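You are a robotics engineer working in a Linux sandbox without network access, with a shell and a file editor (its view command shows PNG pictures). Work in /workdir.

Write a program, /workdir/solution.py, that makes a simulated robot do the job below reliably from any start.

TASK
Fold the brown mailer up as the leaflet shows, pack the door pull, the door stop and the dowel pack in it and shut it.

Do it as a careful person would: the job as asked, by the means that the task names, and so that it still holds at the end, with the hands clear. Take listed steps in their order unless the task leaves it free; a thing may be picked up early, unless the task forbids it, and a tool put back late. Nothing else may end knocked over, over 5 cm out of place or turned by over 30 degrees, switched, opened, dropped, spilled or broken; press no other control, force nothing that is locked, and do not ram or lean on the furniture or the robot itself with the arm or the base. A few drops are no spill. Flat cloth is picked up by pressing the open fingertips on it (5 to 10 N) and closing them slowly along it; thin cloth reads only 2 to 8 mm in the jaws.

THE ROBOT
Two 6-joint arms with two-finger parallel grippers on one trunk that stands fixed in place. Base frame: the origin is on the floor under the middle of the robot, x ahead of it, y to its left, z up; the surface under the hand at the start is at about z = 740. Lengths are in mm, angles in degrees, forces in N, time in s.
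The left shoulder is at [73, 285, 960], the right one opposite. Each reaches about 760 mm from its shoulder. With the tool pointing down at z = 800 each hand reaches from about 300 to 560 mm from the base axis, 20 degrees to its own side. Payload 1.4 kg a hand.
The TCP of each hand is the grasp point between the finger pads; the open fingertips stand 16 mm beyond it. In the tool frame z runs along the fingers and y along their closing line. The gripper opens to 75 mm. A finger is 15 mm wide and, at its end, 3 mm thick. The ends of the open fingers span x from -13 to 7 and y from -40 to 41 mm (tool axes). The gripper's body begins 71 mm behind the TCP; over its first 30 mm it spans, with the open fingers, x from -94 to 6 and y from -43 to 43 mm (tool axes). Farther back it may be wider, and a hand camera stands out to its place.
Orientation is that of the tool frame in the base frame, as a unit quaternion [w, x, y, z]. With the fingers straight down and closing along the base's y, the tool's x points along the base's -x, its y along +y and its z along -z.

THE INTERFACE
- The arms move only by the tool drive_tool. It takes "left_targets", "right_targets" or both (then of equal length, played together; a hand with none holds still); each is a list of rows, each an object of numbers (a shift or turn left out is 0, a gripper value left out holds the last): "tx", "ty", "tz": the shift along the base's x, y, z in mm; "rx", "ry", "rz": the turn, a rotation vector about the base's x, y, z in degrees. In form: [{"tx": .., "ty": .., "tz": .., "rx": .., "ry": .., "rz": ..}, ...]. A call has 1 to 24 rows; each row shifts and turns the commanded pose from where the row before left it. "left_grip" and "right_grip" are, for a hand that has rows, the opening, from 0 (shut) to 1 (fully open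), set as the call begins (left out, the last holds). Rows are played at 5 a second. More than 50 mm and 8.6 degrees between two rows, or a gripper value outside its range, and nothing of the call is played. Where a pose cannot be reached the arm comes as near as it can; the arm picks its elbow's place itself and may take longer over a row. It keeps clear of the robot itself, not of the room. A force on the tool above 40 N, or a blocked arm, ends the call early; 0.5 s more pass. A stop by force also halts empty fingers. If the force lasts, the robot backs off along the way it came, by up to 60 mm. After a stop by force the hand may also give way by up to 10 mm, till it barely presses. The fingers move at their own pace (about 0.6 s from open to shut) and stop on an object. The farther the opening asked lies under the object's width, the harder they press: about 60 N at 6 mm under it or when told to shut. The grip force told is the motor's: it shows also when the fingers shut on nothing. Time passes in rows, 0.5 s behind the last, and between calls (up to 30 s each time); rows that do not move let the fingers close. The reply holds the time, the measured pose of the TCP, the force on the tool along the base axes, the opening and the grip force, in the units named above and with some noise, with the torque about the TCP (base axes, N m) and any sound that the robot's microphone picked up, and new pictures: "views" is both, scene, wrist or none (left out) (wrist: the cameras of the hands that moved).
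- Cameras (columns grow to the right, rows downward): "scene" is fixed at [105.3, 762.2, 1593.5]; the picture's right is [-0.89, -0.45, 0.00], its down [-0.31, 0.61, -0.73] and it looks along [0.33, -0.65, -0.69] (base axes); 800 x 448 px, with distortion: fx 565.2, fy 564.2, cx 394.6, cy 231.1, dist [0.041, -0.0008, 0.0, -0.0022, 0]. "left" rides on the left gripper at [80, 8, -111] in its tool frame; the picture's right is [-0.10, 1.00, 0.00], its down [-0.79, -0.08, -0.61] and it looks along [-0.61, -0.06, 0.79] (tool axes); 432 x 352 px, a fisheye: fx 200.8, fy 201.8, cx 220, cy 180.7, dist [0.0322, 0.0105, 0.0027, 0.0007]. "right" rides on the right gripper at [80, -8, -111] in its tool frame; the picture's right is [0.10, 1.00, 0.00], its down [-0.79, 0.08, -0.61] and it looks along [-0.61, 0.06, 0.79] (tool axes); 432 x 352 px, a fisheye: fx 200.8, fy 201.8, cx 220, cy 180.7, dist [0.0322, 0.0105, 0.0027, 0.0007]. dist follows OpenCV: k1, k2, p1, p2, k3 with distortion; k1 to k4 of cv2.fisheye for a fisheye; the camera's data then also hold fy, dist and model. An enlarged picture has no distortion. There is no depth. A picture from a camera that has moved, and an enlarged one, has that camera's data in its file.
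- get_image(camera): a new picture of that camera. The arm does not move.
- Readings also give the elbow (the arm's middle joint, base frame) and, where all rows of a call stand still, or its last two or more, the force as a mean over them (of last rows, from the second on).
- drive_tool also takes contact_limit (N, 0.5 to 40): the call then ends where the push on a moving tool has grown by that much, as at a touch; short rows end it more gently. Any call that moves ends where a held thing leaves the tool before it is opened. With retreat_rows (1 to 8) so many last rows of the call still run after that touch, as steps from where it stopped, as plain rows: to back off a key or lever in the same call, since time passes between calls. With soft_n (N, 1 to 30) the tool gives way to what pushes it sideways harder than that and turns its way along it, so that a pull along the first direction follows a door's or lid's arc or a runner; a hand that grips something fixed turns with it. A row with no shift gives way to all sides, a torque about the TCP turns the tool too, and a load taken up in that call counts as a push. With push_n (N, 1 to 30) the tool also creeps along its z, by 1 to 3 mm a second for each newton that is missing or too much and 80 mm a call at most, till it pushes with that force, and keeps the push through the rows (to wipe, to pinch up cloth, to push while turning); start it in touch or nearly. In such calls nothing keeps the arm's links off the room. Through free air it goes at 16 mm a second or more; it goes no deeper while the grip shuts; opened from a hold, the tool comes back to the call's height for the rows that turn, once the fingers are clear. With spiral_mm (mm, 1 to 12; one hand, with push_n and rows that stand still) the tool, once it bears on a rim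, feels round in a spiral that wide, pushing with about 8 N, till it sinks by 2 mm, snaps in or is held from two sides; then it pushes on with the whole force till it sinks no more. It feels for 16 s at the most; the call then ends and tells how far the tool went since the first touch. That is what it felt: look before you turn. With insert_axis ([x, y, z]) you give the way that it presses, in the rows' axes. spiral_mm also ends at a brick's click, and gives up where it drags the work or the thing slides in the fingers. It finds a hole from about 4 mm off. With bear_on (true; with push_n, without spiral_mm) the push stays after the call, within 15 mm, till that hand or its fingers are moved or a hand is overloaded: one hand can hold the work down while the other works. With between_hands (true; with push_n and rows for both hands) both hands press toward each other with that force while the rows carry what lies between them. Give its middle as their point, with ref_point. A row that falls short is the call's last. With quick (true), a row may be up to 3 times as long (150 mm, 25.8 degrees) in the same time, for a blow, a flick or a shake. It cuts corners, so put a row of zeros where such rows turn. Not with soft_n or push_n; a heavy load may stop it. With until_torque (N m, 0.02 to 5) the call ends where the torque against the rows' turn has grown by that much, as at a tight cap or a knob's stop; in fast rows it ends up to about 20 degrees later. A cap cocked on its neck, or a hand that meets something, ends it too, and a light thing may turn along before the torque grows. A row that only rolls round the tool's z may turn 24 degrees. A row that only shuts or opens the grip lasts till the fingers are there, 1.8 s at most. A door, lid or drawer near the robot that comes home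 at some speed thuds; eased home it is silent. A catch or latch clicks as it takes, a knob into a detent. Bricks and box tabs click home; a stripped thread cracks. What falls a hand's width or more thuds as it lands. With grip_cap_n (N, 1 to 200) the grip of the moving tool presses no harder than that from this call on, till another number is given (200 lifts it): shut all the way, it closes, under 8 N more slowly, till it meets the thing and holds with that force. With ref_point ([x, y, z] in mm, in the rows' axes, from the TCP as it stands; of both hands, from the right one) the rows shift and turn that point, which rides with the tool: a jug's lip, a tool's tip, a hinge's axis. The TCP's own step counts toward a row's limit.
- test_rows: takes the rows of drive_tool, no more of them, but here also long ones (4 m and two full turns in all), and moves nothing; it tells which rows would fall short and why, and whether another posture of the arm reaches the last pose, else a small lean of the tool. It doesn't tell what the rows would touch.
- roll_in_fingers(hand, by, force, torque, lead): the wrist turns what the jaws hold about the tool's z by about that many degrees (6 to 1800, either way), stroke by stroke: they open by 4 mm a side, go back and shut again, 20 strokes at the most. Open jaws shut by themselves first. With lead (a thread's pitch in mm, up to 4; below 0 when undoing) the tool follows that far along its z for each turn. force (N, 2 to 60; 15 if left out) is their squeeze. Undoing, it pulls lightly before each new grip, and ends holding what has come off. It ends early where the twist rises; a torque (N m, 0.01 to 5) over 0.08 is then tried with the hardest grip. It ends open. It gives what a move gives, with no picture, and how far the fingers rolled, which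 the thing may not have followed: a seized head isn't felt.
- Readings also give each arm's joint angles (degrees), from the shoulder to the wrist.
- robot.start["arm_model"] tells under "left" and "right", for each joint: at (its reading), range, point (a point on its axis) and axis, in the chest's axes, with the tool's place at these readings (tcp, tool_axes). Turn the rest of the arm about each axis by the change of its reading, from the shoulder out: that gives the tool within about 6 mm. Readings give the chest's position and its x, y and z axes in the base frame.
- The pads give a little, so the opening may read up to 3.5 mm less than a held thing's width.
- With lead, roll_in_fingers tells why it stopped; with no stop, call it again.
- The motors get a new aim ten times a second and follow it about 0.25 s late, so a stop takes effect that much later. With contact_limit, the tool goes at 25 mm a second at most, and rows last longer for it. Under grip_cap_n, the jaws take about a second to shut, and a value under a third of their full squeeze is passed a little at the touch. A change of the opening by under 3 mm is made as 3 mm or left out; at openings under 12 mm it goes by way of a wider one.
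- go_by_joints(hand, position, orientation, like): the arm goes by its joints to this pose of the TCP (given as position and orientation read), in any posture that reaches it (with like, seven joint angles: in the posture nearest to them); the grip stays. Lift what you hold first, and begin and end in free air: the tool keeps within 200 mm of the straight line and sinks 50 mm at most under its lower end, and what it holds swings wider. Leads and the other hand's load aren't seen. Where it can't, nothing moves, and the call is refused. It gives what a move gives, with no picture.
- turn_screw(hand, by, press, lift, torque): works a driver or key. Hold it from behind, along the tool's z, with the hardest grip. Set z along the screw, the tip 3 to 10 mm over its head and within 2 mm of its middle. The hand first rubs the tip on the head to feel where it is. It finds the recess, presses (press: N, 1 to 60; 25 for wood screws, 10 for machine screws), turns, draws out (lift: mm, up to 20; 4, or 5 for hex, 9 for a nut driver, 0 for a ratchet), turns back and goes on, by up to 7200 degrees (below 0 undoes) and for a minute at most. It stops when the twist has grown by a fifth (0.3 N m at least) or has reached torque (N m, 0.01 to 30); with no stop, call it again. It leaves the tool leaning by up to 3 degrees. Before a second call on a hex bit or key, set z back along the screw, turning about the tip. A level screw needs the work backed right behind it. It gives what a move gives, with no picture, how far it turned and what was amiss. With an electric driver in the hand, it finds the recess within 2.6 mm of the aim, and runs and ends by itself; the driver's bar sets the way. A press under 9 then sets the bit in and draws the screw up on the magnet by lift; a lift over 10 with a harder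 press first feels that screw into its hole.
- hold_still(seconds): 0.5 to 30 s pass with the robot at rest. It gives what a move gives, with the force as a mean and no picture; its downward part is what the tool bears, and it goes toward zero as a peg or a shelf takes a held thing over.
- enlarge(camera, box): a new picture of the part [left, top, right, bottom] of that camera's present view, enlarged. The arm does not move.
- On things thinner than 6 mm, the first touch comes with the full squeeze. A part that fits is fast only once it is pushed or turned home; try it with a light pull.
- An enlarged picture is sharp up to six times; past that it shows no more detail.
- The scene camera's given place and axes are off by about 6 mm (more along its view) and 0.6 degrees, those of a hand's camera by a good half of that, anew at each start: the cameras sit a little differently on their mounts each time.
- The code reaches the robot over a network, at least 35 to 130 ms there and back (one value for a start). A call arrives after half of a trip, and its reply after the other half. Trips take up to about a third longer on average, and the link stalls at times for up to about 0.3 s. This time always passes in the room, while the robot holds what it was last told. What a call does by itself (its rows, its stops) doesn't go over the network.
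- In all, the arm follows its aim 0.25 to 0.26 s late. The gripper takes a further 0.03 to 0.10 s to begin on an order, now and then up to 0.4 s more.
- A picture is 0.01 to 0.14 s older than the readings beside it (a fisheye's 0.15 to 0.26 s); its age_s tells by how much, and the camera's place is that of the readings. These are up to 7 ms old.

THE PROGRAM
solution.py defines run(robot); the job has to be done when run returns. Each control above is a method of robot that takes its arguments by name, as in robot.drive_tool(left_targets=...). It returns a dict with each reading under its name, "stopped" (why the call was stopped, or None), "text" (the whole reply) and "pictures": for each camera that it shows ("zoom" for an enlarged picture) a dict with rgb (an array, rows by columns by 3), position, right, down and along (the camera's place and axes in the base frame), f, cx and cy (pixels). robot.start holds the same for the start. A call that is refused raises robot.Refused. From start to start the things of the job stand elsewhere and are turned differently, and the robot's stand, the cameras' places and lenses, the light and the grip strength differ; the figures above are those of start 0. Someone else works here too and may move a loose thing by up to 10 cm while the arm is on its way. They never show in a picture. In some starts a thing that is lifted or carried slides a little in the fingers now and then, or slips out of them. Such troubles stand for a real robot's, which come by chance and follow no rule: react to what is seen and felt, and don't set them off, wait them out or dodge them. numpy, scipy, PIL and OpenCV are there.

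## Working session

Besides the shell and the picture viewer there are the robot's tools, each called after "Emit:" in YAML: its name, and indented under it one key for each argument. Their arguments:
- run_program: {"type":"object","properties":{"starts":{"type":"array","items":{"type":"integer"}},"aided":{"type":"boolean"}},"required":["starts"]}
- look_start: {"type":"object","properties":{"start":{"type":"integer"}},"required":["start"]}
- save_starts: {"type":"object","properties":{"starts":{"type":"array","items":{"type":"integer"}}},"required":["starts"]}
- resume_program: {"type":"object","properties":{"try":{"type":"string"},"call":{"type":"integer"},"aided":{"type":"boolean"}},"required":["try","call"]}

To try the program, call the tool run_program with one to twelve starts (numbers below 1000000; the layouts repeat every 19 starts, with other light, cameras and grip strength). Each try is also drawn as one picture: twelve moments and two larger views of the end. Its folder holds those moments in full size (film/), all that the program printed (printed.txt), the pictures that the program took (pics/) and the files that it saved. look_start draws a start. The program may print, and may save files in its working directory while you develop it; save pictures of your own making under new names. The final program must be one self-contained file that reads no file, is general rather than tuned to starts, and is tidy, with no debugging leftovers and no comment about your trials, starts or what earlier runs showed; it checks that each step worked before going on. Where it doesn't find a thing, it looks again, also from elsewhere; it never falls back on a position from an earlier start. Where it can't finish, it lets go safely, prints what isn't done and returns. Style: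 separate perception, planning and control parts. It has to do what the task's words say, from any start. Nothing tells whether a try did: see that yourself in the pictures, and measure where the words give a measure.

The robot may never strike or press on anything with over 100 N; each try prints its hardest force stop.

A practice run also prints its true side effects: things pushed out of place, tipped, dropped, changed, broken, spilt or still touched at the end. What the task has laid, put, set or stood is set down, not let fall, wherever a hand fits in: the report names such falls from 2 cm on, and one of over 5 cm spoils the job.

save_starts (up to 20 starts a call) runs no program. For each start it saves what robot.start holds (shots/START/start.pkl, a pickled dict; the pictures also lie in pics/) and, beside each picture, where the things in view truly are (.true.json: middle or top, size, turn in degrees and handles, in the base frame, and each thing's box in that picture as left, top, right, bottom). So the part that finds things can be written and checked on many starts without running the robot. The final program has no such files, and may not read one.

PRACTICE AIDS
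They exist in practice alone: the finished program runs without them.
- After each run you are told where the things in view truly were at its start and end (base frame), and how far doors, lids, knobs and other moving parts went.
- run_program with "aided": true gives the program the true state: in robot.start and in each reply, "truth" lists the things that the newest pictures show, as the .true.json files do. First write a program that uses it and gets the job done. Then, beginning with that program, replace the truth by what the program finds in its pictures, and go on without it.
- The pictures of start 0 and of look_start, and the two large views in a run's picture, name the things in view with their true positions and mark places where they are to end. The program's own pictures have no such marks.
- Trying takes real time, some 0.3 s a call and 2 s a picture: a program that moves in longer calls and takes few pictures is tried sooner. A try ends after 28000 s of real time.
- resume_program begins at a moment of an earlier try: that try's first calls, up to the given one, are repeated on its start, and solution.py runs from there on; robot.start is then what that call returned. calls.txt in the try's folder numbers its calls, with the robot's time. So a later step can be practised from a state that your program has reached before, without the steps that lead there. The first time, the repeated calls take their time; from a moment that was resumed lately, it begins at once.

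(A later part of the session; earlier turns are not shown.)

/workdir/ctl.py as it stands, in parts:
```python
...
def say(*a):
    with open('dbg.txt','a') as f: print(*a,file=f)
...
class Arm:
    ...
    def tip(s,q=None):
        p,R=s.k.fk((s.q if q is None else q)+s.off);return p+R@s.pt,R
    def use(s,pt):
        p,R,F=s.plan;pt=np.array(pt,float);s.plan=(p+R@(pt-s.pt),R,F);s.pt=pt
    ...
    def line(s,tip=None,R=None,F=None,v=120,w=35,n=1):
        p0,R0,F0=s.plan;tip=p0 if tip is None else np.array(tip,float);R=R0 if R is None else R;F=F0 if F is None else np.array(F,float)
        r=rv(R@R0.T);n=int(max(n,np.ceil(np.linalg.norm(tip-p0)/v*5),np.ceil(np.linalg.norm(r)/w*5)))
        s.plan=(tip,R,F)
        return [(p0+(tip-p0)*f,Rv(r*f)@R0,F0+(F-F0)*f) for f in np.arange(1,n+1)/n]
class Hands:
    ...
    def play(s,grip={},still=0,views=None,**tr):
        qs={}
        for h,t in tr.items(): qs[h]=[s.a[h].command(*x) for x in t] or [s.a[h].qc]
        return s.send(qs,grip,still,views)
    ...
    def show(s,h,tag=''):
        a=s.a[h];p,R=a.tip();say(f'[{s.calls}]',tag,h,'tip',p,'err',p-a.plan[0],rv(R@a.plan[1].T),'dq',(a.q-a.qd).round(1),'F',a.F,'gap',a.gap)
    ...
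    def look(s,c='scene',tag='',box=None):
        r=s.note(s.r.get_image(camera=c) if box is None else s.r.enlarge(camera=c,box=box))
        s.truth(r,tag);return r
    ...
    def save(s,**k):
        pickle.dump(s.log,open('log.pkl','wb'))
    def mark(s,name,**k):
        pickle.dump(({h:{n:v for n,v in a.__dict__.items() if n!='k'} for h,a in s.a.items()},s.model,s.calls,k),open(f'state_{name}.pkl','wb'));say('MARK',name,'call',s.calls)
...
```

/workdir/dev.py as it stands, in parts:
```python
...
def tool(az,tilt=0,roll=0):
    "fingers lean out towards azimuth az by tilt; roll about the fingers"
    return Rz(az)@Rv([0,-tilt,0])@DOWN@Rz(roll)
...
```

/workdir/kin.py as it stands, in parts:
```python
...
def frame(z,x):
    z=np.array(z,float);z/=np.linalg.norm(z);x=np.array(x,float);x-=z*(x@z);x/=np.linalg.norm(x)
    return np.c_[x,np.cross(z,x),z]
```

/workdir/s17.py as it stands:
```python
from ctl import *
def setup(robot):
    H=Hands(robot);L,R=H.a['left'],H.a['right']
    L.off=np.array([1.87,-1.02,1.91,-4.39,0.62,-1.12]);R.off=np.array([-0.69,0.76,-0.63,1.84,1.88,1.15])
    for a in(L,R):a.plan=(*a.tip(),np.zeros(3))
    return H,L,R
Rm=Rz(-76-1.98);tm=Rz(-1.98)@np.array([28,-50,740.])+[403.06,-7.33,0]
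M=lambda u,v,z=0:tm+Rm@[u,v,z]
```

```bash
cd /workdir; cat kin.py geo.py dev.py model.py vis.py build.py b.sh d.sh
```

```text
import numpy as np
from scipy.spatial.transform import Rotation as Rot
J=[0,1,3,4,5,6]
def rodr(a,t):
    x,y,z=a;c,s=np.cos(t),np.sin(t);C=1-c
    return np.array([[c+x*x*C,x*y*C-z*s,x*z*C+y*s],[y*x*C+z*s,c+y*y*C,y*z*C-x*s],[z*x*C-y*s,z*y*C+x*s,c+z*z*C]])
class Kin:
    def __init__(s,m,chest=(0,0,960.)):
        s.at=np.array(m['at'])[J];s.rng=np.array(m['range'])[J]
        s.pt=np.array(m['point'])[J]+chest;a=np.array(m['axis'])[J];s.ax=a/np.linalg.norm(a,axis=1)[:,None]
        s.tcp=np.array(m['tcp'])+chest;s.R0=Rot.from_matrix(np.array(m['tool_axes']).T).as_matrix()
    def fk(s,q,full=False):
        R=np.eye(3);t=np.zeros(3);pts=[];axs=[]
        for i in range(6):
            pts.append(R@s.pt[i]+t);axs.append(R@s.ax[i])
            Ri=rodr(s.ax[i],np.radians(q[i]-s.at[i]))
            t=t+R@(s.pt[i]-Ri@s.pt[i]);R=R@Ri
        p=R@s.tcp+t;R=R@s.R0
        return (p,R,np.array(pts),np.array(axs)) if full else (p,R)
    def ik(s,p,R,q0=None,it=60):
        q=np.array(s.at if q0 is None else q0,float)
        for _ in range(it):
            p1,R1,pts,axs=s.fk(q,True)
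            e=np.r_[p-p1,200*Rot.from_matrix(R@R1.T).as_rotvec()]
            if np.linalg.norm(e)<0.05:break
            Jm=np.c_[np.cross(axs,p1-pts),200*axs].T
            dq=np.degrees(Jm.T@np.linalg.solve(Jm@Jm.T+100*np.eye(6),e))
            dq*=min(1,25/np.abs(dq).max())
            q=np.clip(q+dq,s.rng[:,0],s.rng[:,1])
        return q,np.linalg.norm(e)
def frame(z,x):
    z=np.array(z,float);z/=np.linalg.norm(z);x=np.array(x,float);x-=z*(x@z);x/=np.linalg.norm(x)
    return np.c_[x,np.cross(z,x),z]
import numpy as np, cv2, pickle, json
from scipy.spatial.transform import Rotation as Rot
def project(p,P):
    P=np.asarray(P,float)
    d=P-np.asarray(p['position'])
    x=d@np.asarray(p['right']);y=d@np.asarray(p['down']);z=d@np.asarray(p['along'])
    fy=p.get('fy',p['f'])
    if p.get('model')=='fisheye':
        r=np.hypot(x,y)+1e-9;th=np.arctan2(r,z);k=p['dist'];t2=th*th
        td=th*(1+t2*(k[0]+t2*(k[1]+t2*(k[2]+t2*k[3]))))
        u=p['cx']+p['f']*td*x/r;v=p['cy']+fy*td*y/r
        ok=th<1.4
    else:
        ok=z>1;z=np.maximum(z,1);a=x/z;b=y/z
        if p.get('model')=='radial':
            k1,k2,p1,p2,k3=p['dist'];r2=a*a+b*b;g=1+r2*(k1+r2*(k2+r2*k3));ok&=r2<1.5
            a,b=a*g+2*p1*a*b+p2*(r2+2*a*a),b*g+p1*(r2+2*b*b)+2*p2*a*b
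        u=p['cx']+p['f']*a;v=p['cy']+fy*b
    return np.stack([u,v],-1),ok
def topview(p,z=740,x0=50,x1=1050,y0=-800,y1=800,res=2.0):
    xs=np.arange(x1,x0,-res);ys=np.arange(y1,y0,-res)
    X,Y=np.meshgrid(xs,ys,indexing='ij')
    uv,ok=project(p,np.stack([X,Y,np.full_like(X,z)],-1))
    uv[~ok]=-10
    return cv2.remap(p['rgb'],uv[...,0].astype('f4'),uv[...,1].astype('f4'),cv2.INTER_LINEAR)
def start(s): return pickle.load(open(f'/workdir/shots/{s}/start.pkl','rb'))
def truth(s):
    T={}
    for c in ['scene','left','right']:
        for t in json.load(open(f'/workdir/shots/{s}/pics/000_{c}.true.json'))['things']: T[t['name']]=t
    return T
def loadpic(png):
    p=json.load(open(png[:-4]+'.json'));p['rgb']=cv2.imread(png)[...,::-1].copy();return p
# development helpers
import numpy as np, pickle, time
from scipy.spatial.transform import Rotation as Rot
from kin import *
np.set_printoptions(precision=1,suppress=True,linewidth=200)
def q2R(q): return Rot.from_quat([q[1],q[2],q[3],q[0]]).as_matrix()
def R2q(R): q=Rot.from_matrix(R).as_quat();return [float(q[3]),float(q[0]),float(q[1]),float(q[2])]
def rv(R): return np.degrees(Rot.from_matrix(R).as_rotvec())
def Rv(v): return Rot.from_rotvec(np.radians(v)).as_matrix()
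def Rz(a): return Rv([0,0,a])
DOWN=np.diag([-1.,1,-1])
def tool(az,tilt=0,roll=0):
    "fingers lean out towards azimuth az by tilt; roll about the fingers"
    return Rz(az)@Rv([0,-tilt,0])@DOWN@Rz(roll)
class Bot:
    def __init__(s,robot):
        s.r=robot;s.last=robot.start;s.log=[]
        s.cmd={h:s.pose(h) for h in('left','right')}
    def pose(s,h): return np.array(s.last[h+'_position']),q2R(s.last[h+'_orientation'])
    def F(s,h): return np.array(s.last[h+'_wrist_force'])
    def note(s,r):
        if 'left_position' in r: s.last=r
        s.log.append({k:v for k,v in r.items()});return r
    def rows(s,h,way,n):
        pass
    def path(s,ways,step=45,astep=8,grip=None,still=0,**kw):
        "ways: {hand:[(p,R),...]} equal lengths"
        hs=list(ways);cur={h:s.cmd[h] for h in hs};rows={h:[] for h in hs}
        for i in range(len(ways[hs[0]])):
            d={h:(np.array(ways[h][i][0],float)-cur[h][0],rv(ways[h][i][1]@cur[h][1].T)) for h in hs}
            n=max(1,int(np.ceil(max(max(np.linalg.norm(a)/step,np.linalg.norm(b)/astep) for a,b in d.values()))))
            for h in hs:
                rows[h]+=[dict(zip(['tx','ty','tz','rx','ry','rz'],map(float,np.r_[d[h][0],d[h][1]]/n)))]*n
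                cur[h]=(np.array(ways[h][i][0],float),ways[h][i][1])
        for h in hs: rows[h]+=[{'tx':0}]*still
        N=len(rows[hs[0]]);views=kw.pop('views',None)
        for a in range(0,N,24):
            k=dict(kw)
            for h in hs:
                k[h+'_targets']=rows[h][a:a+24]
                if grip and h in grip:k[h+'_grip']=grip[h]
            if views and a+24>=N:k['views']=views
            r=s.note(s.r.drive_tool(**k))
            if r['stopped']:
                print('  stopped:',r['stopped'])
                for h in hs:s.cmd[h]=s.pose(h)
                return r
        for h in hs:s.cmd[h]=cur[h]
        return r
    def move(s,h,p,R=None,grip=None,**kw):
        return s.path({h:[(p,s.cmd[h][1] if R is None else R)]},grip=None if grip is None else {h:grip},**kw)
    def show(s,h,tag=''):
        p,R=s.pose(h);print(tag,h,'t',s.last['t'],'p',p,'err',p-s.cmd[h][0],rv(R@s.cmd[h][1].T),'F',s.F(h),'gap',s.last[h+'_finger_gap'])
    def pic(s,c):
        r=s.r.get_image(camera=c);r=dict(r);r['at']={k:v for k,v in s.last.items() if k not in('pictures','text','truth')};s.log.append(r);return r
    def zoom(s,c,box):
        r=dict(s.r.enlarge(camera=c,box=box));r['cam']=c;r['at']={k:v for k,v in s.last.items() if k not in('pictures','text','truth')};s.log.append(r);return r
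    def save(s,n='log.pkl'): pickle.dump(s.log,open(n,'wb'))
from kin import *
THICK=3.0
def _panels():
    P={}
    def add(name,parent,pivot,axis,poly): P[name]=dict(parent=parent,pivot=np.array([*pivot,0.]),axis=np.array([*axis,0.]),poly=np.array(poly,float))
    def sym(half): return half+[(-u,v) for u,v in half[::-1]]
    add('base',None,(0,0),(1,0),sym([(108.3,-64),(108.3,64)]))
    add('front','base',(0,-64),(-1,0),sym([(0.1,-126),(6,-127.5),(10,-132),(11,-136.5),(105.3,-136.5),(105.3,-64)]))
    add('back','base',(0,64),(1,0),sym([(105.3,64),(105.3,137)]))
    add('lid','back',(0,137),(1,0),sym([(97.3,137),(97.3,261.4)]))
    add('tuck','lid',(0,261.4),(1,0),sym([(93,261.4),(93,306),(91.3,314.4),(86.6,321.6),(79.4,326.3),(71,328)]))
    for n,s in(('R',1),('L',-1)):
        m=lambda poly:[(s*u,v) for u,v in poly][::s]
        ax=(0,-s)
        add('fear'+n,'front',(s*105,0),ax,m([(105,-135),(140,-132.5),(165,-119.3),(165,-71),(161,-67.3),(105,-67.3)]))
        add('bear'+n,'back',(s*105,0),ax,m([(105,67.3),(161,67.3),(165,71),(165,119.3),(140,132.5),(105,135)]))
        add('outer'+n,'base',(s*108.3,0),ax,m([(108.3,-65.2),(181.3,-65.2),(181.3,65.2),(108.3,65.2)]))
        add('top'+n,'outer'+n,(s*181.3,0),ax,m([(181.3,-61.3),(188.1,-61.2),(188.1,61.2),(181.3,61.3)]))
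        add('inner'+n,'top'+n,(s*188.1,0),ax,m([(188.1,-61.2),(259.7,-58.2),(259.7,58.2),(188.1,61.2)]))
        add('wing'+n,'lid',(s*97.1,0),ax,m([(97.1,139),(107,140),(118,144),(129,151),(141,162),(152,175.5),(162,191),(162,231),(97.1,254)]))
    return P
PANELS=_panels()
def panel_frames(ang):
    F={}
    for n,p in PANELS.items():
        if p['parent'] is None: F[n]=(np.eye(3),np.zeros(3));continue
        R0,t0=F[p['parent']];R=rodr(p['axis'],np.radians(ang.get(n,0)))
        F[n]=(R0@R,t0+R0@(p['pivot']-R@p['pivot']))
    return F
def inside(poly,pts):
    x,y=pts[...,0,None],pts[...,1,None];a=poly;b=np.roll(poly,-1,0)
    c=((a[:,1]>y)!=(b[:,1]>y))&(x<(b[:,0]-a[:,0])*(y-a[:,1])/(b[:,1]-a[:,1]+1e-12)+a[:,0])
    return c.sum(-1)%2==1
def outline_samples(step=6,clear=5):
    out=[]
    for n,p in PANELS.items():
        for a,b in zip(p['poly'],np.roll(p['poly'],-1,0)):
            L=np.linalg.norm(b-a)
            if L<3:continue
            k=max(1,int(L/step));d=(b-a)/L;nr=np.array([d[1],-d[0]])
            for f in (np.arange(k)+.5)/k:
                x=a+(b-a)*f;probe=np.array([x+nr*1.0,x+nr*clear])
                if not any(inside(q['poly'],probe).any() for q in PANELS.values()): out.append((n,x,nr))
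    return out
from geo import *
from model import *
from scipy.ndimage import map_coordinates,gaussian_filter
OUT=outline_samples()
OX=np.array([[*x,1.5] for n,x,nr in OUT]);ON=np.array([[*nr,0] for n,x,nr in OUT])
def moved(p,x,about):
    R=Rot.from_rotvec(x[3:]).as_matrix();q=dict(p)
    q['position']=R@(np.array(p['position'])-about)+about+x[:3]
    for k in('right','down','along'):q[k]=R@np.array(p[k])
    return q
def fit_flat(p,Rm,tm,mask=None,reach=(25,15,8,5,3,3,3),dbg=None):
    g=p['rgb'].astype(float);g=gaussian_filter(g[...,0]*.5+g[...,1]*.5,0.7)
    X=OX@Rm.T+tm;N=ON@Rm.T;h,w=g.shape
    p=dict(p)
    for rch in reach:
        uv,ok=project(p,X);T=np.cross([0,0,1],N)
        t=project(p,X+T)[0]-uv;n=np.c_[t[:,1],-t[:,0]];n/=np.linalg.norm(n,axis=1)[:,None]+1e-9
        n*=np.sign(((project(p,X+N)[0]-uv)*n).sum(1))[:,None]
        s=np.arange(-rch-1.5,rch+1.6,0.5);S=uv[:,None]+s[None,:,None]*n[:,None]
        ok&=(S[...,0].min(1)>0)&(S[...,0].max(1)<w-1)&(S[...,1].min(1)>0)&(S[...,1].max(1)<h-1)
        I=map_coordinates(g,[S[...,1],S[...,0]],order=1)
        if mask is not None: ok&=~map_coordinates(mask.astype(float),[uv[:,1],uv[:,0]],order=0).astype(bool)
        G=I[:,:-2]-I[:,2:];G[I[:,2:]<35]=0
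        k=G[:,1:-1].argmax(1)+1;i=np.arange(len(k));a,b,c=G[i,k-1],G[i,k],G[i,k+1]
        off=s[k+1]+0.5*np.clip(0.5*(a-c)/np.minimum(a-2*b+c,-1e-6),-1,1);ok&=b>8
        tgt=uv+off[:,None]*n;about=np.array(p['position'])
        for it in range(4):
            f=lambda x:((project(moved(p,x,about),X)[0]-tgt)*n).sum(1)[ok]
            r=f(np.zeros(6));Jm=np.stack([(f(np.eye(6)[j]*e)-r)/e for j,e in enumerate([.1]*3+[1e-3]*3)],1)
            sg=max(0.4,1.5*np.median(np.abs(r)));W=1/(1+(r/sg)**2)**2/sg**2
            H=Jm.T@(W[:,None]*Jm)+np.diag([1/400.]*3+[100]*3)
            p=moved(p,-np.linalg.solve(H,Jm.T@(W*r)),about)
    return p,(np.abs(r)<1).sum(),np.median(np.abs(r))
def camR(p): return np.c_[p['right'],p['down'],p['along']]
def draw_model(p,Rm,tm,ang={},scale=2,im=None,col=(0,255,0)):
    if im is None: im=cv2.resize(p['rgb'][...,::-1],None,fx=scale,fy=scale,interpolation=cv2.INTER_CUBIC)
    for n,(R,t) in panel_frames(ang).items():
        poly=PANELS[n]['poly'];pts=np.concatenate([np.linspace(a,b,8) for a,b in zip(poly,np.roll(poly,-1,0))])
        X=(np.c_[pts,np.full(len(pts),1.5)]@R.T+t)@Rm.T+tm;uv,ok=project(p,X)
        for a,b,o in zip(uv[:-1],uv[1:],ok[:-1]&ok[1:]):
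            if o and np.abs([a,b]).max()<3000: cv2.line(im,tuple((((a+.5)*scale-.5)*8).astype(int)),tuple((((b+.5)*scale-.5)*8).astype(int)),col,1,cv2.LINE_AA,3)
    return im
import sys,re
out=''
for f in sys.argv[1:]:
    t=open(f).read()
    t=re.sub(r'^from (kin|geo|dev|model|vis|ctl) import \*\n','',t,flags=re.M)
    out+=t+'\n'
open('solution.py','w').write(out)
python3 build.py kin.py geo.py dev.py model.py ctl.py "$@"
cat $(ls -d runs/* | tail -1)/dbg.txt | cut -c1-${1:-200}
```

View /workdir/start0/pics/000_scene.png

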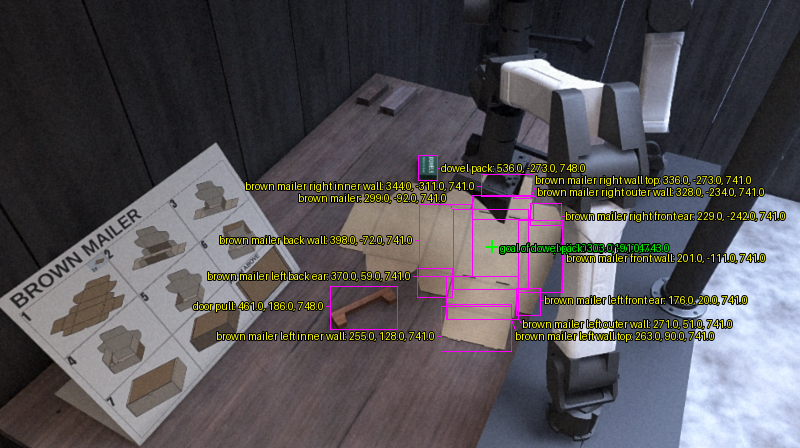

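```bash
cd /workdir; ls runs runs/011* runs/011*/pics; sh d.sh 220; cat runs/011*/calls.txt | cut -c1-200 | head -20
```

```text
runs:
002_start2
003_start7
004_start15
005_start17
005_start7
006_start2
007_start7
008_start7
009_start7
010_start17
011_start17

runs/011_start17:
calls.txt
dbg.txt
film
film.png
log.pkl
pics
printed.txt
solution.py
state_edge.pkl

runs/011_start17/pics:
000_left.json
000_left.png
000_right.json
000_right.png
000_scene.json
000_scene.png
009_right.json
009_right.png
017_right.json
017_right.png
021_right.json
021_right.png
024_right.json
024_right.png
028_right.json
028_right.png
029_scene.json
029_scene.png
[2] press left tip [397.9  25.1 743. ] err [-4.   2.3  0. ] [ 1.   0.7 -0.2] dq [ 0.2 -0.  -0.2  1.3  0.3 -0.1] F [-0.   0.8 18.6] gap 0.0
[3]  right tip [ 298.1 -168.9  746.4] err [-1.2 -1.1 -1.6] [-0.2  0.1  0. ] dq [ 0.   0.2  0.3 -0.3  0.1 -0. ] F [ 0.9 -0.5  1.1] gap 75.0
[4] table right tip [ 298.5 -169.   739.8] err [-0.7 -1.2 -0.2] [-0.3  0.2  0.1] dq [-0.   0.   0.   0.2  0.1 -0.1] F [-1.2  0.8  5.5] gap 75.0
[5] edge right tip [ 299.4 -170.1  739.8] err [-13.1  -5.2  -0.2] [-1.3  2.8  0. ] dq [ 0.3 -0.1 -0.   3.2 -0.6  0.5] F [-4.3 -1.1  4.2] gap 75.0
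[6] edge right tip [ 313.6 -162.2  741.8] err [1.1 2.7 1.8] [0.1 0.5 0.4] dq [ 0.1  0.1 -1.   1.2 -0.4 -0.3] F [-3.8 -1.7  0.9] gap 75.0
[7]  TRUTH [([429.0, -50.0, 741.0], -76.0, 0)] Louter=0 Rfrontear=-0 front=0 Lwalltop=-0 Lfrontear=0 Lbackear=0 Router=0 Linner=-0 back=-0 Rwalltop=0 Rinner=0
MARK edge call 7
[8] 0 right tip [ 313.8 -162.3  742. ] err [1.3 2.7 2. ] [-0.1  0.5  0.4] dq [ 0.1  0.2 -1.2  1.4 -0.3 -0.2] F [-4.  -0.9  0.6] gap 75.0
[9] 2 right tip [ 314.5 -162.   742.8] err [2.  3.  0.3] [0.1 0.3 0.4] dq [ 0.1  0.5 -1.   0.7 -0.3 -0.2] F [-2.7 -0.3 -3. ] gap 75.0
[10] 4 right tip [ 333.3 -149.8  752.8] err [20.7 15.1  7.8] [ 2.4 -3.4  0.5] dq [ 0.  -0.3 -1.9 -2.1  0.  -0.5] F [-0.4  0.8 -1.6] gap 75.0
[11] 6 right tip [ 335.5 -149.1  756.2] err [22.7 15.8  8.6] [ 2.7 -4.   0.5] dq [-0.  -0.4 -1.7 -2.7  0.1 -0.6] F [ 0.5  0.  -1.1] gap 75.0
[12] 8 right tip [ 336.8 -148.1  758.2] err [23.6 16.7  8.2] [ 2.9 -4.3  0.5] dq [ 0.  -0.3 -1.6 -3.3  0.1 -0.5] F [-0.4  1.2 -2.1] gap 75.0
[13] 10 right tip [ 338.2 -147.   761. ] err [24.7 17.8  8.4] [ 3.3 -4.8  0.6] dq [ 0.  -0.5 -1.3 -4.   0.1 -0.6] F [ 0.6  0.4 -1.6] gap 75.0
[14]  TRUTH [([430.0, -50.0, 741.0], -76.0, 0)] Louter=0 front=0 Rfrontear=-0 Lwalltop=-0 Lfrontear=0 Lbackear=0 Router=-0 Linner=-0 back=-0 Rwalltop=0 Rinner=0
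[15] 20 right tip [ 337.9 -149.2  771.4] err [21.2 14.8  6.6] [ 2.7 -4.2  0.4] dq [ 0.  -0.3 -1.1 -3.7  0.2 -0.5] F [-0.5 -0.3 -1.6] gap 75.0
[16] 30 right tip [ 340.7 -150.1  781.1] err [18.7 12.8  4.9] [ 2.3 -3.6  0.4] dq [ 0.   0.  -1.  -3.3  0.2 -0.4] F [-0.7  0.6 -1.9] gap 75.0
[17]  TRUTH [([430.0, -50.0, 741.0], -76.0, 0)] Louter=0 Rfrontear=-0 Lwalltop=-0 front=0 Lfrontear=0 Lbackear=0 Router=-0 Linner=-0 back=-0 Rwalltop=0 Rinner=0
[18] 40 right tip [ 344.1 -151.3  790.5] err [15.1 10.1  3.9] [ 1.8 -3.1  0.6] dq [ 0.1 -0.1 -0.7 -2.9  0.2 -0.6] F [-1.   0.8 -1.1] gap 75.0
[19] 50 right tip [ 350.1 -151.8  799. ] err [12.3  7.8  3.5] [ 1.4 -2.6  0.5] dq [ 0.1 -0.2 -0.5 -2.4  0.2 -0.5] F [-0.5 -0.5 -0.8] gap 75.0
[20]  TRUTH [([430.0, -50.0, 741.0], -76.0, 0)] Louter=0 Lwalltop=-0 Lfrontear=0 Rfrontear=-0 front=0 Lbackear=0 Router=-0 Linner=-0 back=-0 Rwalltop=-0 Rinner=0
[21] 60 right tip [ 354.6 -152.1  800.7] err [ 6.7  5.3 -2. ] [ 1.1 -1.3  0.4] dq [ 0.   0.4  0.1 -2.2 -0.2 -0.3] F [-2.1 -0.8  0.2] gap 75.0
[23] released TRUTH [([430.0, -50.0, 741.0], -76.0, 0)] Louter=0 Lwalltop=-0 Lfrontear=0 Rfrontear=-0 front=0 Lbackear=0 Linner=-0 Router=-0 back=-0 Rwalltop=-0 Rinner=0
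[24]  TRUTH [([430.0, -50.0, 741.0], -76.0, 0)] Louter=0 Lwalltop=-0 Lfrontear=0 Rfrontear=-0 front=0 Lbackear=0 Linner=-0 Router=-0 back=-0 Rwalltop=-0 Rinner=0
1 2.6 s drive_tool
2 5.6 s drive_tool
3 10.0 s drive_tool
4 11.8 s drive_tool
5 13.8 s drive_tool
6 15.2 s drive_tool
7 15.3 s get_image
8 16.5 s drive_tool
9 17.7 s drive_tool
10 18.9 s drive_tool
11 20.1 s drive_tool
12 21.3 s drive_tool
13 22.5 s drive_tool
14 22.6 s get_image
15 23.8 s drive_tool
16 25.0 s drive_tool
17 25.1 s get_image
18 26.3 s drive_tool
19 27.5 s drive_tool
20 27.6 s get_image
```

```bash
cd /workdir; cat > e8.py <<'EOF'
def run(robot):
    H,L,R=setup(robot)
    H.play(left=L.line(M(-85,-10,80),tool(-60,20,0)),right=R.line([280,-250,850],tool(20,0,0)),grip={'left':0,'right':0},still=1)
    H.play(left=L.line(M(-85,-10,3),v=60)+L.line(F=Rm@[0,-2,-22],n=3),still=2);H.show('left','press')
    H.mark('pressed')
    for tilt,g,fh in((15,1,8),(35,1,8),(0,1,8)):
        say('=== tilt',tilt)
        t=np.radians(tilt);Rt=frame(Rm@[0,np.sin(t),-np.cos(t)],Rm@[1,0,0])
        sg=-np.sign(Rt[:,1]@Rm[:,1]);R.use([0,sg*g*37.5,16])
        H.play(right=R.line(M(80,-144,60),Rt)+R.line(M(80,-144,8),v=50),grip={'right':g},still=1)
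        H.play(right=R.line(M(80,-144,0),v=20)+R.line(F=[0,0,-3],n=2),still=2);H.show('right','table')
        H.play(right=R.line(M(80,-136.5,0),F=Rm@[0,fh,-4],n=8),still=2);H.show('right','edge')
        H.play(right=R.line(F=Rm@[0,6,0],n=3),still=1);H.show('right','edge')
        H.look('right')
        for a in (3,6,10,20,30):
            t=np.radians(a);d=np.array([0,-np.cos(t),np.sin(t)])
            H.play(right=R.line(M(80,-64,0)+Rm@d*72.5,F=Rm@d*-6,n=3),still=1);H.show('right',a)
            if a in(6,30):H.look('right')
        H.play(right=R.line(F=[0,0,0],n=2)+R.line(R.plan[0]+Rm@[0,-30,20]),still=3);H.look('right','released')
    H.look('scene')
    H.save()
EOF
sh b.sh s17.py e8.py
```

```text
(no output)
```

Emit:
run_program:
  starts: [17]
  aided: true

```text
start 17: the program ran to its end; ended at 61 s after 45 calls; force stops 0; side effects: fittings is still touched; picture: runs/012_start17/film.png
truly, at the start (base frame, mm): brown mailer middle [428.0, -50.0, 741.0], turned -76.0 degrees; door pull middle [460.0, 273.0, 748.0], turned -46.0 degrees; brown mailer inside top [432.0, -50.0, 743.0], turned -76.0 degrees; door stop middle [317.0, -288.0, 748.0], turned 139.0 degrees; dowel pack middle [668.0, -311.0, 748.0], turned 138.0 degrees; brown mailer left front ear middle [300.0, 56.0, 741.0], turned to -0.0 degrees (shut 90.0, open 0.0); brown mailer left wall top middle [385.0, 129.0, 741.0], turned to 0.0 degrees (shut 90.0, open 0.0); brown mailer left outer wall middle [394.0, 90.0, 741.0], turned to 0.0 degrees (shut 90.0, open 0.0); brown mailer left inner wall middle [375.0, 167.0, 741.0], turned to 0.0 degrees (shut 90.0, open 0.0); brown mailer front wall middle [331.0, -74.0, 741.0], turned to 0.0 degrees (shut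 90.0, open 0.0); brown mailer left back ear middle [493.0, 103.0, 741.0], turned to 0.0 degrees (shut 90.0, open 0.0); brown mailer right front ear middle [363.0, -204.0, 741.0], turned to -0.0 degrees (shut 90.0, open 0.0); brown mailer back wall middle [526.0, -27.0, 741.0], turned to -0.0 degrees (shut 90.0, open 0.0); brown mailer right outer wall middle [462.0, -191.0, 741.0], turned to 0.0 degrees (shut 90.0, open 0.0); brown mailer right wall top middle [472.0, -230.0, 741.0], turned to 0.0 degrees (shut 90.0, open 0.0); brown mailer left lid wing middle [593.0, 118.0, 741.0], turned to 0.0 degrees (shut 90.0, open 0.0)
truly, at the end (base frame, mm): brown mailer middle [435.0, -48.0, 741.0], turned -73.0 degrees; door pull middle [460.0, 273.0, 748.0], turned -46.0 degrees; brown mailer inside top [438.0, -47.0, 743.0], turned -73.0 degrees; door stop middle [317.0, -288.0, 748.0], turned 139.0 degrees; dowel pack middle [668.0, -311.0, 748.0], turned 138.0 degrees; brown mailer left outer wall middle [392.0, 91.0, 742.0], turned to 0.0 degrees (shut 90.0, open 0.0); brown mailer left wall top middle [380.0, 129.0, 742.0], turned to -0.0 degrees (shut 90.0, open 0.0); brown mailer right front ear middle [380.0, -205.0, 742.0], turned to 0.0 degrees (shut 90.0, open 0.0); brown mailer left front ear middle [300.0, 51.0, 742.0], turned to 0.0 degrees (shut 90.0, open 0.0); brown mailer front wall middle [339.0, -77.0, 742.0], turned to 0.0 degrees (shut 90.0, open 0.0); brown mailer left back ear middle [490.0, 109.0, 742.0], turned to 0.0 degrees (shut 90.0, open 0.0); brown mailer left inner wall middle [368.0, 166.0, 742.0], turned to -0.0 degrees (shut 90.0, open 0.0); brown mailer back wall middle [531.0, -18.0, 742.0], turned to 0.0 degrees (shut 90.0,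 open 0.0); brown mailer right outer wall middle [478.0, -186.0, 742.0], turned to 0.0 degrees (shut 90.0, open 0.0); brown mailer right wall top middle [489.0, -224.0, 742.0], turned to 0.0 degrees (shut 90.0, open 0.0); brown mailer right inner wall middle [501.0, -262.0, 742.0], turned to -0.0 degrees (shut 90.0, open 0.0)
truly, parts that move: brown mailer left front ear turns from 90 (shut) to 0 (open) degrees: -0 at the start, -0 to -0 on the way, 0 at the end; brown mailer left wall top turns from 90 (shut) to 0 (open) degrees: 0 at the start, 0 to 0 on the way, -0 at the end; brown mailer left outer wall turns from 90 (shut) to 0 (open) degrees: 0 at the start, 0 to 0 on the way, 0 at the end; brown mailer left inner wall turns from 90 (shut) to 0 (open) degrees: 0 at the start, 0 to 0 on the way, -0 at the end; brown mailer front wall turns from 90 (shut) to 0 (open) degrees: 0 at the start, 0 to 6.2 on the way, 0 at the end; brown mailer left back ear turns from 90 (shut) to 0 (open) degrees: 0 at the start, 0 to 0 on the way, 0 at the end; brown mailer right front ear turns from 90 (shut) to 0 (open) degrees: -0 at the start, -0 to -0 on the way, 0 at the end; brown mailer back wall turns from 90 (shut) to 0 (open) degrees: -0 at the start, -0 to -0 on the way, 0 at the end
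```

```bash
cd /workdir; sh d.sh 200
```

```text
[2] press left tip [393.   29.1 739.2] err [-8.9  6.3 -3.8] [ 1.7  1.6 -0.3] dq [ 0.2  0.2  0.3  1.8  0.3 -0.2] F [ 1.4  2.1 25.6] gap 0.0
MARK pressed call 2
=== tilt 15
[4] table right tip [ 303.5 -167.   739.6] err [-1.7 -0.5 -0.4] [-0.3  0.3  0.3] dq [ 0.2  0.1 -0.   0.3  0.  -0.2] F [-0.8 -0.9  6.6] gap 74.8
[5] edge right tip [ 315.7 -165.1  740.7] err [ 3.2 -0.2  0.7] [-0.5 -0.8  0.2] dq [ 0.2  0.1 -0.2 -0.3  0.9 -0.3] F [-9.4 -3.6  4.7] gap 75.0
[6] edge right tip [ 317.8 -166.   741.3] err [ 5.3 -1.   1.3] [-0.6 -0.9  0.4] dq [-0.1  0.2 -0.4 -0.2  0.9 -0.7] F [-6.5 -3.4  0.6] gap 75.0
[7]  TRUTH [([430.0, -50.0, 741.0], -75.0, 0)] Louter=0 Rfrontear=0 front=0 Lwalltop=-0 Lfrontear=0 Lbackear=0 Router=0 Linner=-0 back=0 Rwalltop=0 Rinner=-0
[8] 3 right tip [ 318.6 -165.9  744.5] err [ 6.1 -1.   0.8] [-0.4 -1.   0.3] dq [-0.3  0.2 -0.3 -0.6  0.8 -0.8] F [-4.4 -2.9 -2.1] gap 75.0
[9] 6 right tip [ 319.1 -165.7  746.5] err [ 6.3 -0.9 -1.1] [-0.4 -1.2  0.3] dq [-0.2  0.5 -0.1 -1.2  0.9 -0.7] F [-4.2 -2.9 -2.8] gap 75.0
[10]  TRUTH [([431.0, -49.0, 741.0], -75.0, 0)] Louter=0 Rfrontear=0 front=4 Lwalltop=-0 Lfrontear=0 Lbackear=0 Router=0 Linner=-0 back=0 Rwalltop=0 Rinner=-0
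[11] 10 right tip [ 357.9 -137.5  770.9] err [44.3 27.2 18.3] [ 4.7 -8.3  0.7] dq [-0.2 -0.8 -3.  -5.7  0.9 -1.2] F [ 0.   0.2 -1.3] gap 75.0
[12] 20 right tip [ 357.7 -139.1  777.6] err [40.9 24.9 12.8] [ 4.6 -8.2  0.6] dq [-0.1 -0.2 -1.9 -7.3  0.9 -1.1] F [-1.  -0.1 -1.8] gap 75.0
[13] 30 right tip [ 357.7 -140.8  785.8] err [35.7 22.1  9.5] [ 4.  -7.4  0.9] dq [ 0.1 -0.  -1.3 -7.1  0.9 -1.1] F [-0.4  0.1 -1.8] gap 75.0
[14]  TRUTH [([431.0, -49.0, 741.0], -75.0, 0)] Louter=0 Lwalltop=-0 Lfrontear=0 front=0 Rfrontear=0 Lbackear=0 Router=0 Linner=-0 back=0 Rwalltop=0 Rinner=-0
[16] released TRUTH [([431.0, -49.0, 741.0], -75.0, 0)] Louter=0 Lwalltop=-0 Lfrontear=0 Rfrontear=0 front=0 Lbackear=0 Linner=-0 back=0 Router=0 Rwalltop=0 Rinner=-0
=== tilt 35
[18] table right tip [ 302.1 -168.8  740.6] err [-3.  -2.3  0.6] [-0.6  0.  -0.2] dq [ 0.5 -0.4  0.3  0.6  0.7  0.4] F [-3.2 -0.3 11.1] gap 74.8
[19] edge right tip [ 320.2 -160.5  744.6] err [7.7 4.5 4.6] [-0.  -1.3  0.4] dq [ 0.1 -0.1 -1.  -0.   0.6 -0.8] F [-6.7 -2.6  3.6] gap 75.0
[20] edge right tip [ 320.5 -160.6  744.9] err [8.  4.3 4.9] [-0.  -1.3  0.5] dq [ 0.  -0.2 -1.  -0.   0.6 -0.9] F [-6.7 -1.   3.1] gap 75.0
[21]  TRUTH [([432.0, -49.0, 741.0], -74.0, 0)] Louter=0 Rfrontear=0 front=0 Lwalltop=-0 Lfrontear=0 Lbackear=0 Linner=-0 Router=0 back=0 Rwalltop=-0 Rinner=-0
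[22] 3 right tip [ 346.5 -137.1  766.6] err [33.9 27.8 22.8] [ 4.9 -6.8  0.2] dq [-0.  -0.8 -2.7 -5.   0.8 -0.9] F [-0.5  0.5 -1.7] gap 75.0
[23] 6 right tip [ 349.6 -135.1  772.3] err [36.7 29.8 24.8] [ 5.3 -7.5  0.6] dq [-0.1 -0.7 -2.6 -6.2  0.7 -1.4] F [-0.1  0.3 -1.9] gap 75.0
[24]  TRUTH [([432.0, -49.0, 741.0], -74.0, 0)] Louter=0 front=0 Lwalltop=-0 Lfrontear=0 Rfrontear=0 Lbackear=0 Linner=-0 Router=0 back=0 Rwalltop=-0 Rinner=-0
[25] 10 right tip [ 348.6 -136.2  776.1] err [35.  28.5 23.5] [ 5.2 -7.4  0.5] dq [ 0.  -0.6 -2.3 -6.5  0.8 -1.2] F [-0.2  1.1 -1.7] gap 75.0
[26] 20 right tip [ 346.1 -141.9  784.7] err [29.4 22.2 19.9] [ 4.3 -6.4  0.2] dq [-0.1 -0.6 -1.6 -5.8  0.8 -1. ] F [-0.8  0.  -2.7] gap 75.0
[27] 30 right tip [ 345.6 -145.1  790.8] err [23.7 17.8 14.5] [ 3.4 -5.2  0.3] dq [-0.  -0.  -1.2 -5.2  0.6 -0.9] F [-0.2  0.2 -2.2] gap 75.0
[28]  TRUTH [([432.0, -49.0, 741.0], -74.0, 0)] Louter=0 Lwalltop=-0 Lfrontear=0 front=0 Rfrontear=0 Lbackear=0 Linner=-0 Router=0 back=0 Rwalltop=-0 Rinner=-0
[30] released TRUTH [([432.0, -49.0, 741.0], -74.0, 0)] Louter=0 Lwalltop=-0 Lfrontear=0 Rfrontear=0 Lbackear=0 front=0 Linner=-0 back=0 Router=0 Rwalltop=-0 Llidwing=0
=== tilt 0
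[32] table right tip [ 305.2 -165.2  740.9] err [0.1 1.3 0.9] [0.2 0.1 0.2] dq [ 0.1 -0.1 -0.2  0.2 -0.2 -0.1] F [-1.2  0.5  8.5] gap 74.8
[33] edge right tip [ 322.1 -161.8  739.5] err [ 9.6  3.1 -0.5] [ 0.5 -1.9  1. ] dq [ 0.   0.  -0.3 -1.6  0.6 -1. ] F [-9.  -3.9  4.1] gap 75.0
[34] edge right tip [ 322.  -162.1  739.8] err [ 9.5  2.8 -0.2] [ 0.4 -1.8  0.9] dq [-0.   0.  -0.4 -1.4  0.7 -0.9] F [-6.  -2.   0.5] gap 75.0
[35]  TRUTH [([434.0, -48.0, 741.0], -73.0, 0)] Louter=0 Rfrontear=0 front=0 Lwalltop=-0 Lfrontear=0 Lbackear=0 Router=-0 Linner=-0 back=0 Rwalltop=0 Rinner=-0
[36] 3 right tip [ 322.8 -161.9  742.3] err [10.2  3.  -1.5] [ 0.4 -1.8  0.9] dq [-0.   0.4 -0.5 -1.6  0.7 -0.9] F [-4.1 -2.  -2.9] gap 75.0
[37] 6 right tip [ 323.1 -162.   745.1] err [10.2  2.8 -2.4] [ 0.4 -1.8  0.9] dq [-0.1  0.5 -0.5 -1.8  0.7 -1. ] F [-4.4 -1.8 -2.8] gap 75.0
[38]  TRUTH [([434.0, -48.0, 741.0], -73.0, 0)] Louter=0 Rfrontear=0 front=3 Lwalltop=-0 Lfrontear=0 Lbackear=0 Router=-0 Linner=-0 back=0 Rwalltop=0 Rinner=-0
[39] 10 right tip [ 324.5 -162.2  748.8] err [10.9  2.5 -3.8] [ 0.6 -2.1  0.8] dq [-0.2  0.5 -0.1 -2.5  0.7 -1. ] F [-4.1 -1.2 -3.6] gap 75.0
[40] 20 right tip [ 351.2 -149.2  765.4] err [34.5 14.8  0.6] [ 2.8 -6.7  1. ] dq [-0.3  0.1 -1.5 -5.8  1.2 -1.3] F [-1.7 -1.7 -1.8] gap 74.8
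[41] 30 right tip [ 365.1 -142.5  777.4] err [43.1 20.4  1.1] [ 3.9 -8.6  1.2] dq [-0.2  0.1 -1.6 -7.8  1.2 -1.5] F [-1.8  0.5 -1.4] gap 75.0
[42]  TRUTH [([435.0, -48.0, 741.0], -73.0, 0)] Louter=0 Lwalltop=-0 front=0 Lfrontear=0 Rfrontear=0 Router=0 Lbackear=0 Linner=-0 Rwalltop=0 back=0 Rinner=-0
[44] released TRUTH [([435.0, -48.0, 741.0], -73.0, 0)] Louter=0 Lwalltop=-0 Rfrontear=0 Lfrontear=0 front=0 Lbackear=0 Linner=-0 back=0 Router=0 Rwalltop=0 Rinner=-0
[45]  TRUTH [([435.0, -48.0, 741.0], -73.0, 0)] Louter=0 Lwalltop=-0 Rfrontear=0 Lfrontear=0 front=0 Lbackear=0 Linner=-0 back=0 Router=0 Rwalltop=0 Rinner=-0
```

```bash
cd /workdir; sed -i "s/={t\['now'\]:.0f}\" for t in T if 'now' in t/={t['now']:.1f}\" for t in T if abs(t.get('now',0))>.3/" ctl.py; grep -n "now" ctl.py; cat > e8.py <<'EOF'
def run(robot):
    H,L,R=setup(robot)
    H.play(left=L.line(M(-45,10,80),tool(-60,25,0)),right=R.line([280,-250,850],tool(20,0,0)),grip={'left':0,'right':0},still=1)
    H.play(left=L.line(M(-45,10,3),v=60)+L.line(F=Rm@[0,0,-20],n=3),still=2);H.show('left','press')
    H.mark('pressed')
    for tilt,g,fh in((0,1,13),):
        say('=== tilt',tilt)
        t=np.radians(tilt);Rt=frame(Rm@[0,np.sin(t),-np.cos(t)],Rm@[1,0,0])
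        sg=-np.sign(Rt[:,1]@Rm[:,1]);R.use([0,sg*g*37.5,16])
        U=70
        H.play(right=R.line(M(U,-144,60),Rt)+R.line(M(U,-144,8),v=50),grip={'right':g},still=1)
        H.play(right=R.line(M(U,-144,0),v=20)+R.line(F=[0,0,-3],n=2),still=2);H.show('right','table')
        dirn=(M(-45,10)-M(U,-136));dirn/=np.linalg.norm(dirn)
        Fh=Rm@[-.3,1,0]
        H.play(right=R.line(M(U,-136.5,0),F=Fh*fh+[0,0,-4],n=8),left=L.line(F=-Fh*fh*.6+[0,0,-20],n=8),still=2);H.show('right','edge');H.show('left')
        H.play(right=R.line(F=Fh*fh,n=3),still=1);H.show('right','edge')
        H.look('right')
        for a in (2,4,6,8,10,13,16,20,25,30):
            t=np.radians(a);d=np.array([0,-np.cos(t),np.sin(t)])
            H.play(right=R.line(M(U,-64,0)+Rm@d*72.5,F=Rm@(d*-fh+[-.3*fh,0,0]),n=2),still=1);H.show('right',a)
            H.look('right')
            if np.linalg.norm(R.tip()[0]-R.plan[0])>30:break
        H.play(right=R.line(F=[0,0,0],n=3)+R.line(R.plan[0]+Rm@[0,-30,20]),left=L.line(F=[0,0,-10],n=3),still=3);H.look('right','released')
    H.look('scene')
    H.save()
EOF
sh b.sh s17.py e8.py
```

```text
83:        say(f'[{s.calls}]',tag,'TRUTH',[(t['centre'],t['yaw'],t['tilt']) for t in T if t['name']=='brown mailer'],' '.join(f"{short(t['name'])}={t['now']:.1f}" for t in T if abs(t.get('now',0))>.3))
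```

Emit:
run_program:
  starts: [17]
  aided: true

```text
start 17: the program ran to its end; ended at 24 s after 20 calls; force stops 0; side effects: fittings is still touched; fittings front is still touched; picture: runs/013_start17/film.png
truly, at the start (base frame, mm): brown mailer middle [428.0, -50.0, 741.0], turned -76.0 degrees; door pull middle [460.0, 273.0, 748.0], turned -46.0 degrees; brown mailer inside top [432.0, -50.0, 743.0], turned -76.0 degrees; door stop middle [317.0, -288.0, 748.0], turned 139.0 degrees; dowel pack middle [668.0, -311.0, 748.0], turned 138.0 degrees; brown mailer left front ear middle [300.0, 56.0, 741.0], turned to -0.0 degrees (shut 90.0, open 0.0); brown mailer left wall top middle [385.0, 129.0, 741.0], turned to 0.0 degrees (shut 90.0, open 0.0); brown mailer left outer wall middle [394.0, 90.0, 741.0], turned to 0.0 degrees (shut 90.0, open 0.0); brown mailer left inner wall middle [375.0, 167.0, 741.0], turned to 0.0 degrees (shut 90.0, open 0.0); brown mailer front wall middle [331.0, -74.0, 741.0], turned to 0.0 degrees (shut 90.0, open 0.0); brown mailer left back ear middle [493.0, 103.0, 741.0], turned to 0.0 degrees (shut 90.0, open 0.0); brown mailer right front ear middle [363.0, -204.0, 741.0], turned to -0.0 degrees (shut 90.0, open 0.0); brown mailer back wall middle [526.0, -27.0, 741.0], turned to -0.0 degrees (shut 90.0, open 0.0); brown mailer right outer wall middle [462.0, -191.0, 741.0], turned to 0.0 degrees (shut 90.0, open 0.0); brown mailer right wall top middle [472.0, -230.0, 741.0], turned to 0.0 degrees (shut 90.0, open 0.0); brown mailer left lid wing middle [593.0, 118.0, 741.0], turned to 0.0 degrees (shut 90.0, open 0.0)
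truly, at the end (base frame, mm): brown mailer middle [428.0, -51.0, 741.0], turned -77.0 degrees; door pull middle [460.0, 273.0, 748.0], turned -46.0 degrees; brown mailer inside top [432.0, -50.0, 743.0], turned -77.0 degrees; door stop middle [317.0, -288.0, 748.0], turned 139.0 degrees; dowel pack middle [668.0, -311.0, 748.0], turned 138.0 degrees; brown mailer front wall middle [330.0, -74.0, 741.0], turned to -0.0 degrees (shut 90.0, open 0.0); brown mailer right front ear middle [362.0, -204.0, 742.0], turned to 0.1 degrees (shut 90.0, open 0.0); brown mailer left outer wall middle [394.0, 90.0, 742.0], turned to 0.0 degrees (shut 90.0, open 0.0); brown mailer back wall middle [526.0, -28.0, 741.0], turned to -0.0 degrees (shut 90.0, open 0.0); brown mailer left back ear middle [493.0, 102.0, 742.0], turned to 0.0 degrees (shut 90.0, open 0.0); brown mailer right outer wall middle [461.0, -192.0, 742.0], turned to 0.0 degrees (shut 90.0, open 0.0); brown mailer left wall top middle [385.0, 129.0, 742.0], turned to 0.0 degrees (shut 90.0, open 0.0); brown mailer left front ear middle [300.0, 56.0, 742.0], turned to 0.1 degrees (shut 90.0, open 0.0); brown mailer right wall top middle [471.0, -231.0, 742.0], turned to -0.0 degrees (shut 90.0, open 0.0); brown mailer left inner wall middle [376.0, 167.0, 742.0], turned to -0.0 degrees (shut 90.0, open 0.0); brown mailer right inner wall middle [480.0, -269.0, 742.0], turned to -0.0 degrees (shut 90.0, open 0.0)
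truly, parts that move: brown mailer left front ear turns from 90 (shut) to 0 (open) degrees: -0 at the start, -0 to 0.1 on the way, 0.1 at the end; brown mailer left wall top turns from 90 (shut) to 0 (open) degrees: 0 at the start, 0 to 0 on the way, 0 at the end; brown mailer left outer wall turns from 90 (shut) to 0 (open) degrees: 0 at the start, 0 to 0 on the way, 0 at the end; brown mailer left inner wall turns from 90 (shut) to 0 (open) degrees: 0 at the start, 0 to 0 on the way, -0 at the end; brown mailer front wall turns from 90 (shut) to 0 (open) degrees: 0 at the start, 0 to 0 on the way, -0 at the end; brown mailer left back ear turns from 90 (shut) to 0 (open) degrees: 0 at the start, 0 to 0 on the way, 0 at the end; brown mailer right front ear turns from 90 (shut) to 0 (open) degrees: -0 at the start, -0 to 0.1 on the way, 0.1 at the end; brown mailer back wall turns from 90 (shut) to 0 (open) degrees: -0 at the start, -0 to -0 on the way, -0 at the end
```

```bash
cd /workdir; sh d.sh 200
```

```text
[2] press left tip [423.9  -7.3 741.4] err [-5.8  4.9 -1.6] [ 1.5  1.1 -0.2] dq [ 0.2  0.  -0.1  1.9  0.4 -0.3] F [-0.2  1.3 23.6] gap 0.0
MARK pressed call 2
=== tilt 0
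[4] table right tip [ 302.3 -155.1  740.6] err [-0.8  1.6  0.6] [0.4 0.1 0.3] dq [ 0.2 -0.2  0.1 -0.  -0.4 -0.2] F [-1.2 -0.7  6.3] gap 74.8
   STOP None ['left hand out of reach, approached as far as the arm can: row 4 (row 4: the arm would meet the other arm; short by 6.0 mm and 1.0 degrees)', 'right hand out of reach, approached as far 
[5] edge right tip [ 305.6 -156.2  741.9] err [-4.8 -1.   1.9] [-0.1  0.4 -0.2] dq [ 0.2 -0.7  0.7  0.4 -0.1  0.5] F [-8.5 -4.8  6.8] gap 74.4
[5]  left tip [422.   -7.2 740.9] err [-7.7  5.  -2.1] [ 1.5  1.3 -0.4] dq [ 0.2 -0.1  0.1  2.   0.3 -0.3] F [ 3.4  2.7 25.2] gap 0.0
[6] edge right tip [ 334.1 -138.7  742.9] err [23.8 16.4  2.9] [ 3.1 -4.7  0.9] dq [ 0.1 -0.6 -1.1 -4.   0.1 -0.8] F [-2.1 -0.3 -1.7] gap 74.8
[7]  TRUTH [([428.0, -50.0, 741.0], -76.0, 0)] 
   STOP None ['right hand out of reach, approached as far as the arm can: row 1 (row 1: the arm would meet the other arm; short by 19.0 mm and 2.0 degrees)']
[8] 2 right tip [ 334.3 -138.5  742.8] err [23.8 16.6  0.3] [ 3.2 -4.8  0.9] dq [ 0.2 -0.2 -0.9 -4.6  0.1 -0.8] F [-2.  -1.9 -0.7] gap 74.8
[9]  TRUTH [([428.0, -50.0, 741.0], -76.0, 0)] 
[10] 4 right tip [ 334.6 -138.6  742.8] err [24.  16.5 -2.2] [ 3.2 -4.8  0.9] dq [ 0.1  0.2 -0.8 -5.1  0.1 -0.8] F [-0.7 -0.3 -2.4] gap 74.8
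[11]  TRUTH [([428.0, -50.0, 741.0], -76.0, 0)] 
[12] 6 right tip [ 334.9 -138.3  743. ] err [24.2 16.8 -4.6] [ 3.2 -4.9  0.9] dq [ 0.2  0.5 -0.7 -5.7  0.2 -0.7] F [-0.4 -0.3 -1.6] gap 74.8
[13]  TRUTH [([428.0, -50.0, 741.0], -76.0, 0)] 
[14] 8 right tip [ 335.  -138.4  743.1] err [24.  16.6 -7. ] [ 3.2 -4.9  1.1] dq [ 0.2  0.8 -0.5 -6.2  0.1 -0.9] F [ 0.1  0.4 -2. ] gap 74.8
[15]  TRUTH [([428.0, -50.0, 741.0], -76.0, 0)] 
[16] 10 right tip [ 335.  -138.3  743.3] err [23.6 16.6 -9.3] [ 3.3 -4.8  1.1] dq [ 0.2  1.2 -0.3 -6.7  0.  -0.9] F [ 0.6 -0.4 -3.1] gap 74.8
[17]  TRUTH [([428.0, -50.0, 741.0], -76.0, 0)] 
[19] released TRUTH [([428.0, -51.0, 741.0], -77.0, 0)] 
[20]  TRUTH [([428.0, -51.0, 741.0], -77.0, 0)] 
```

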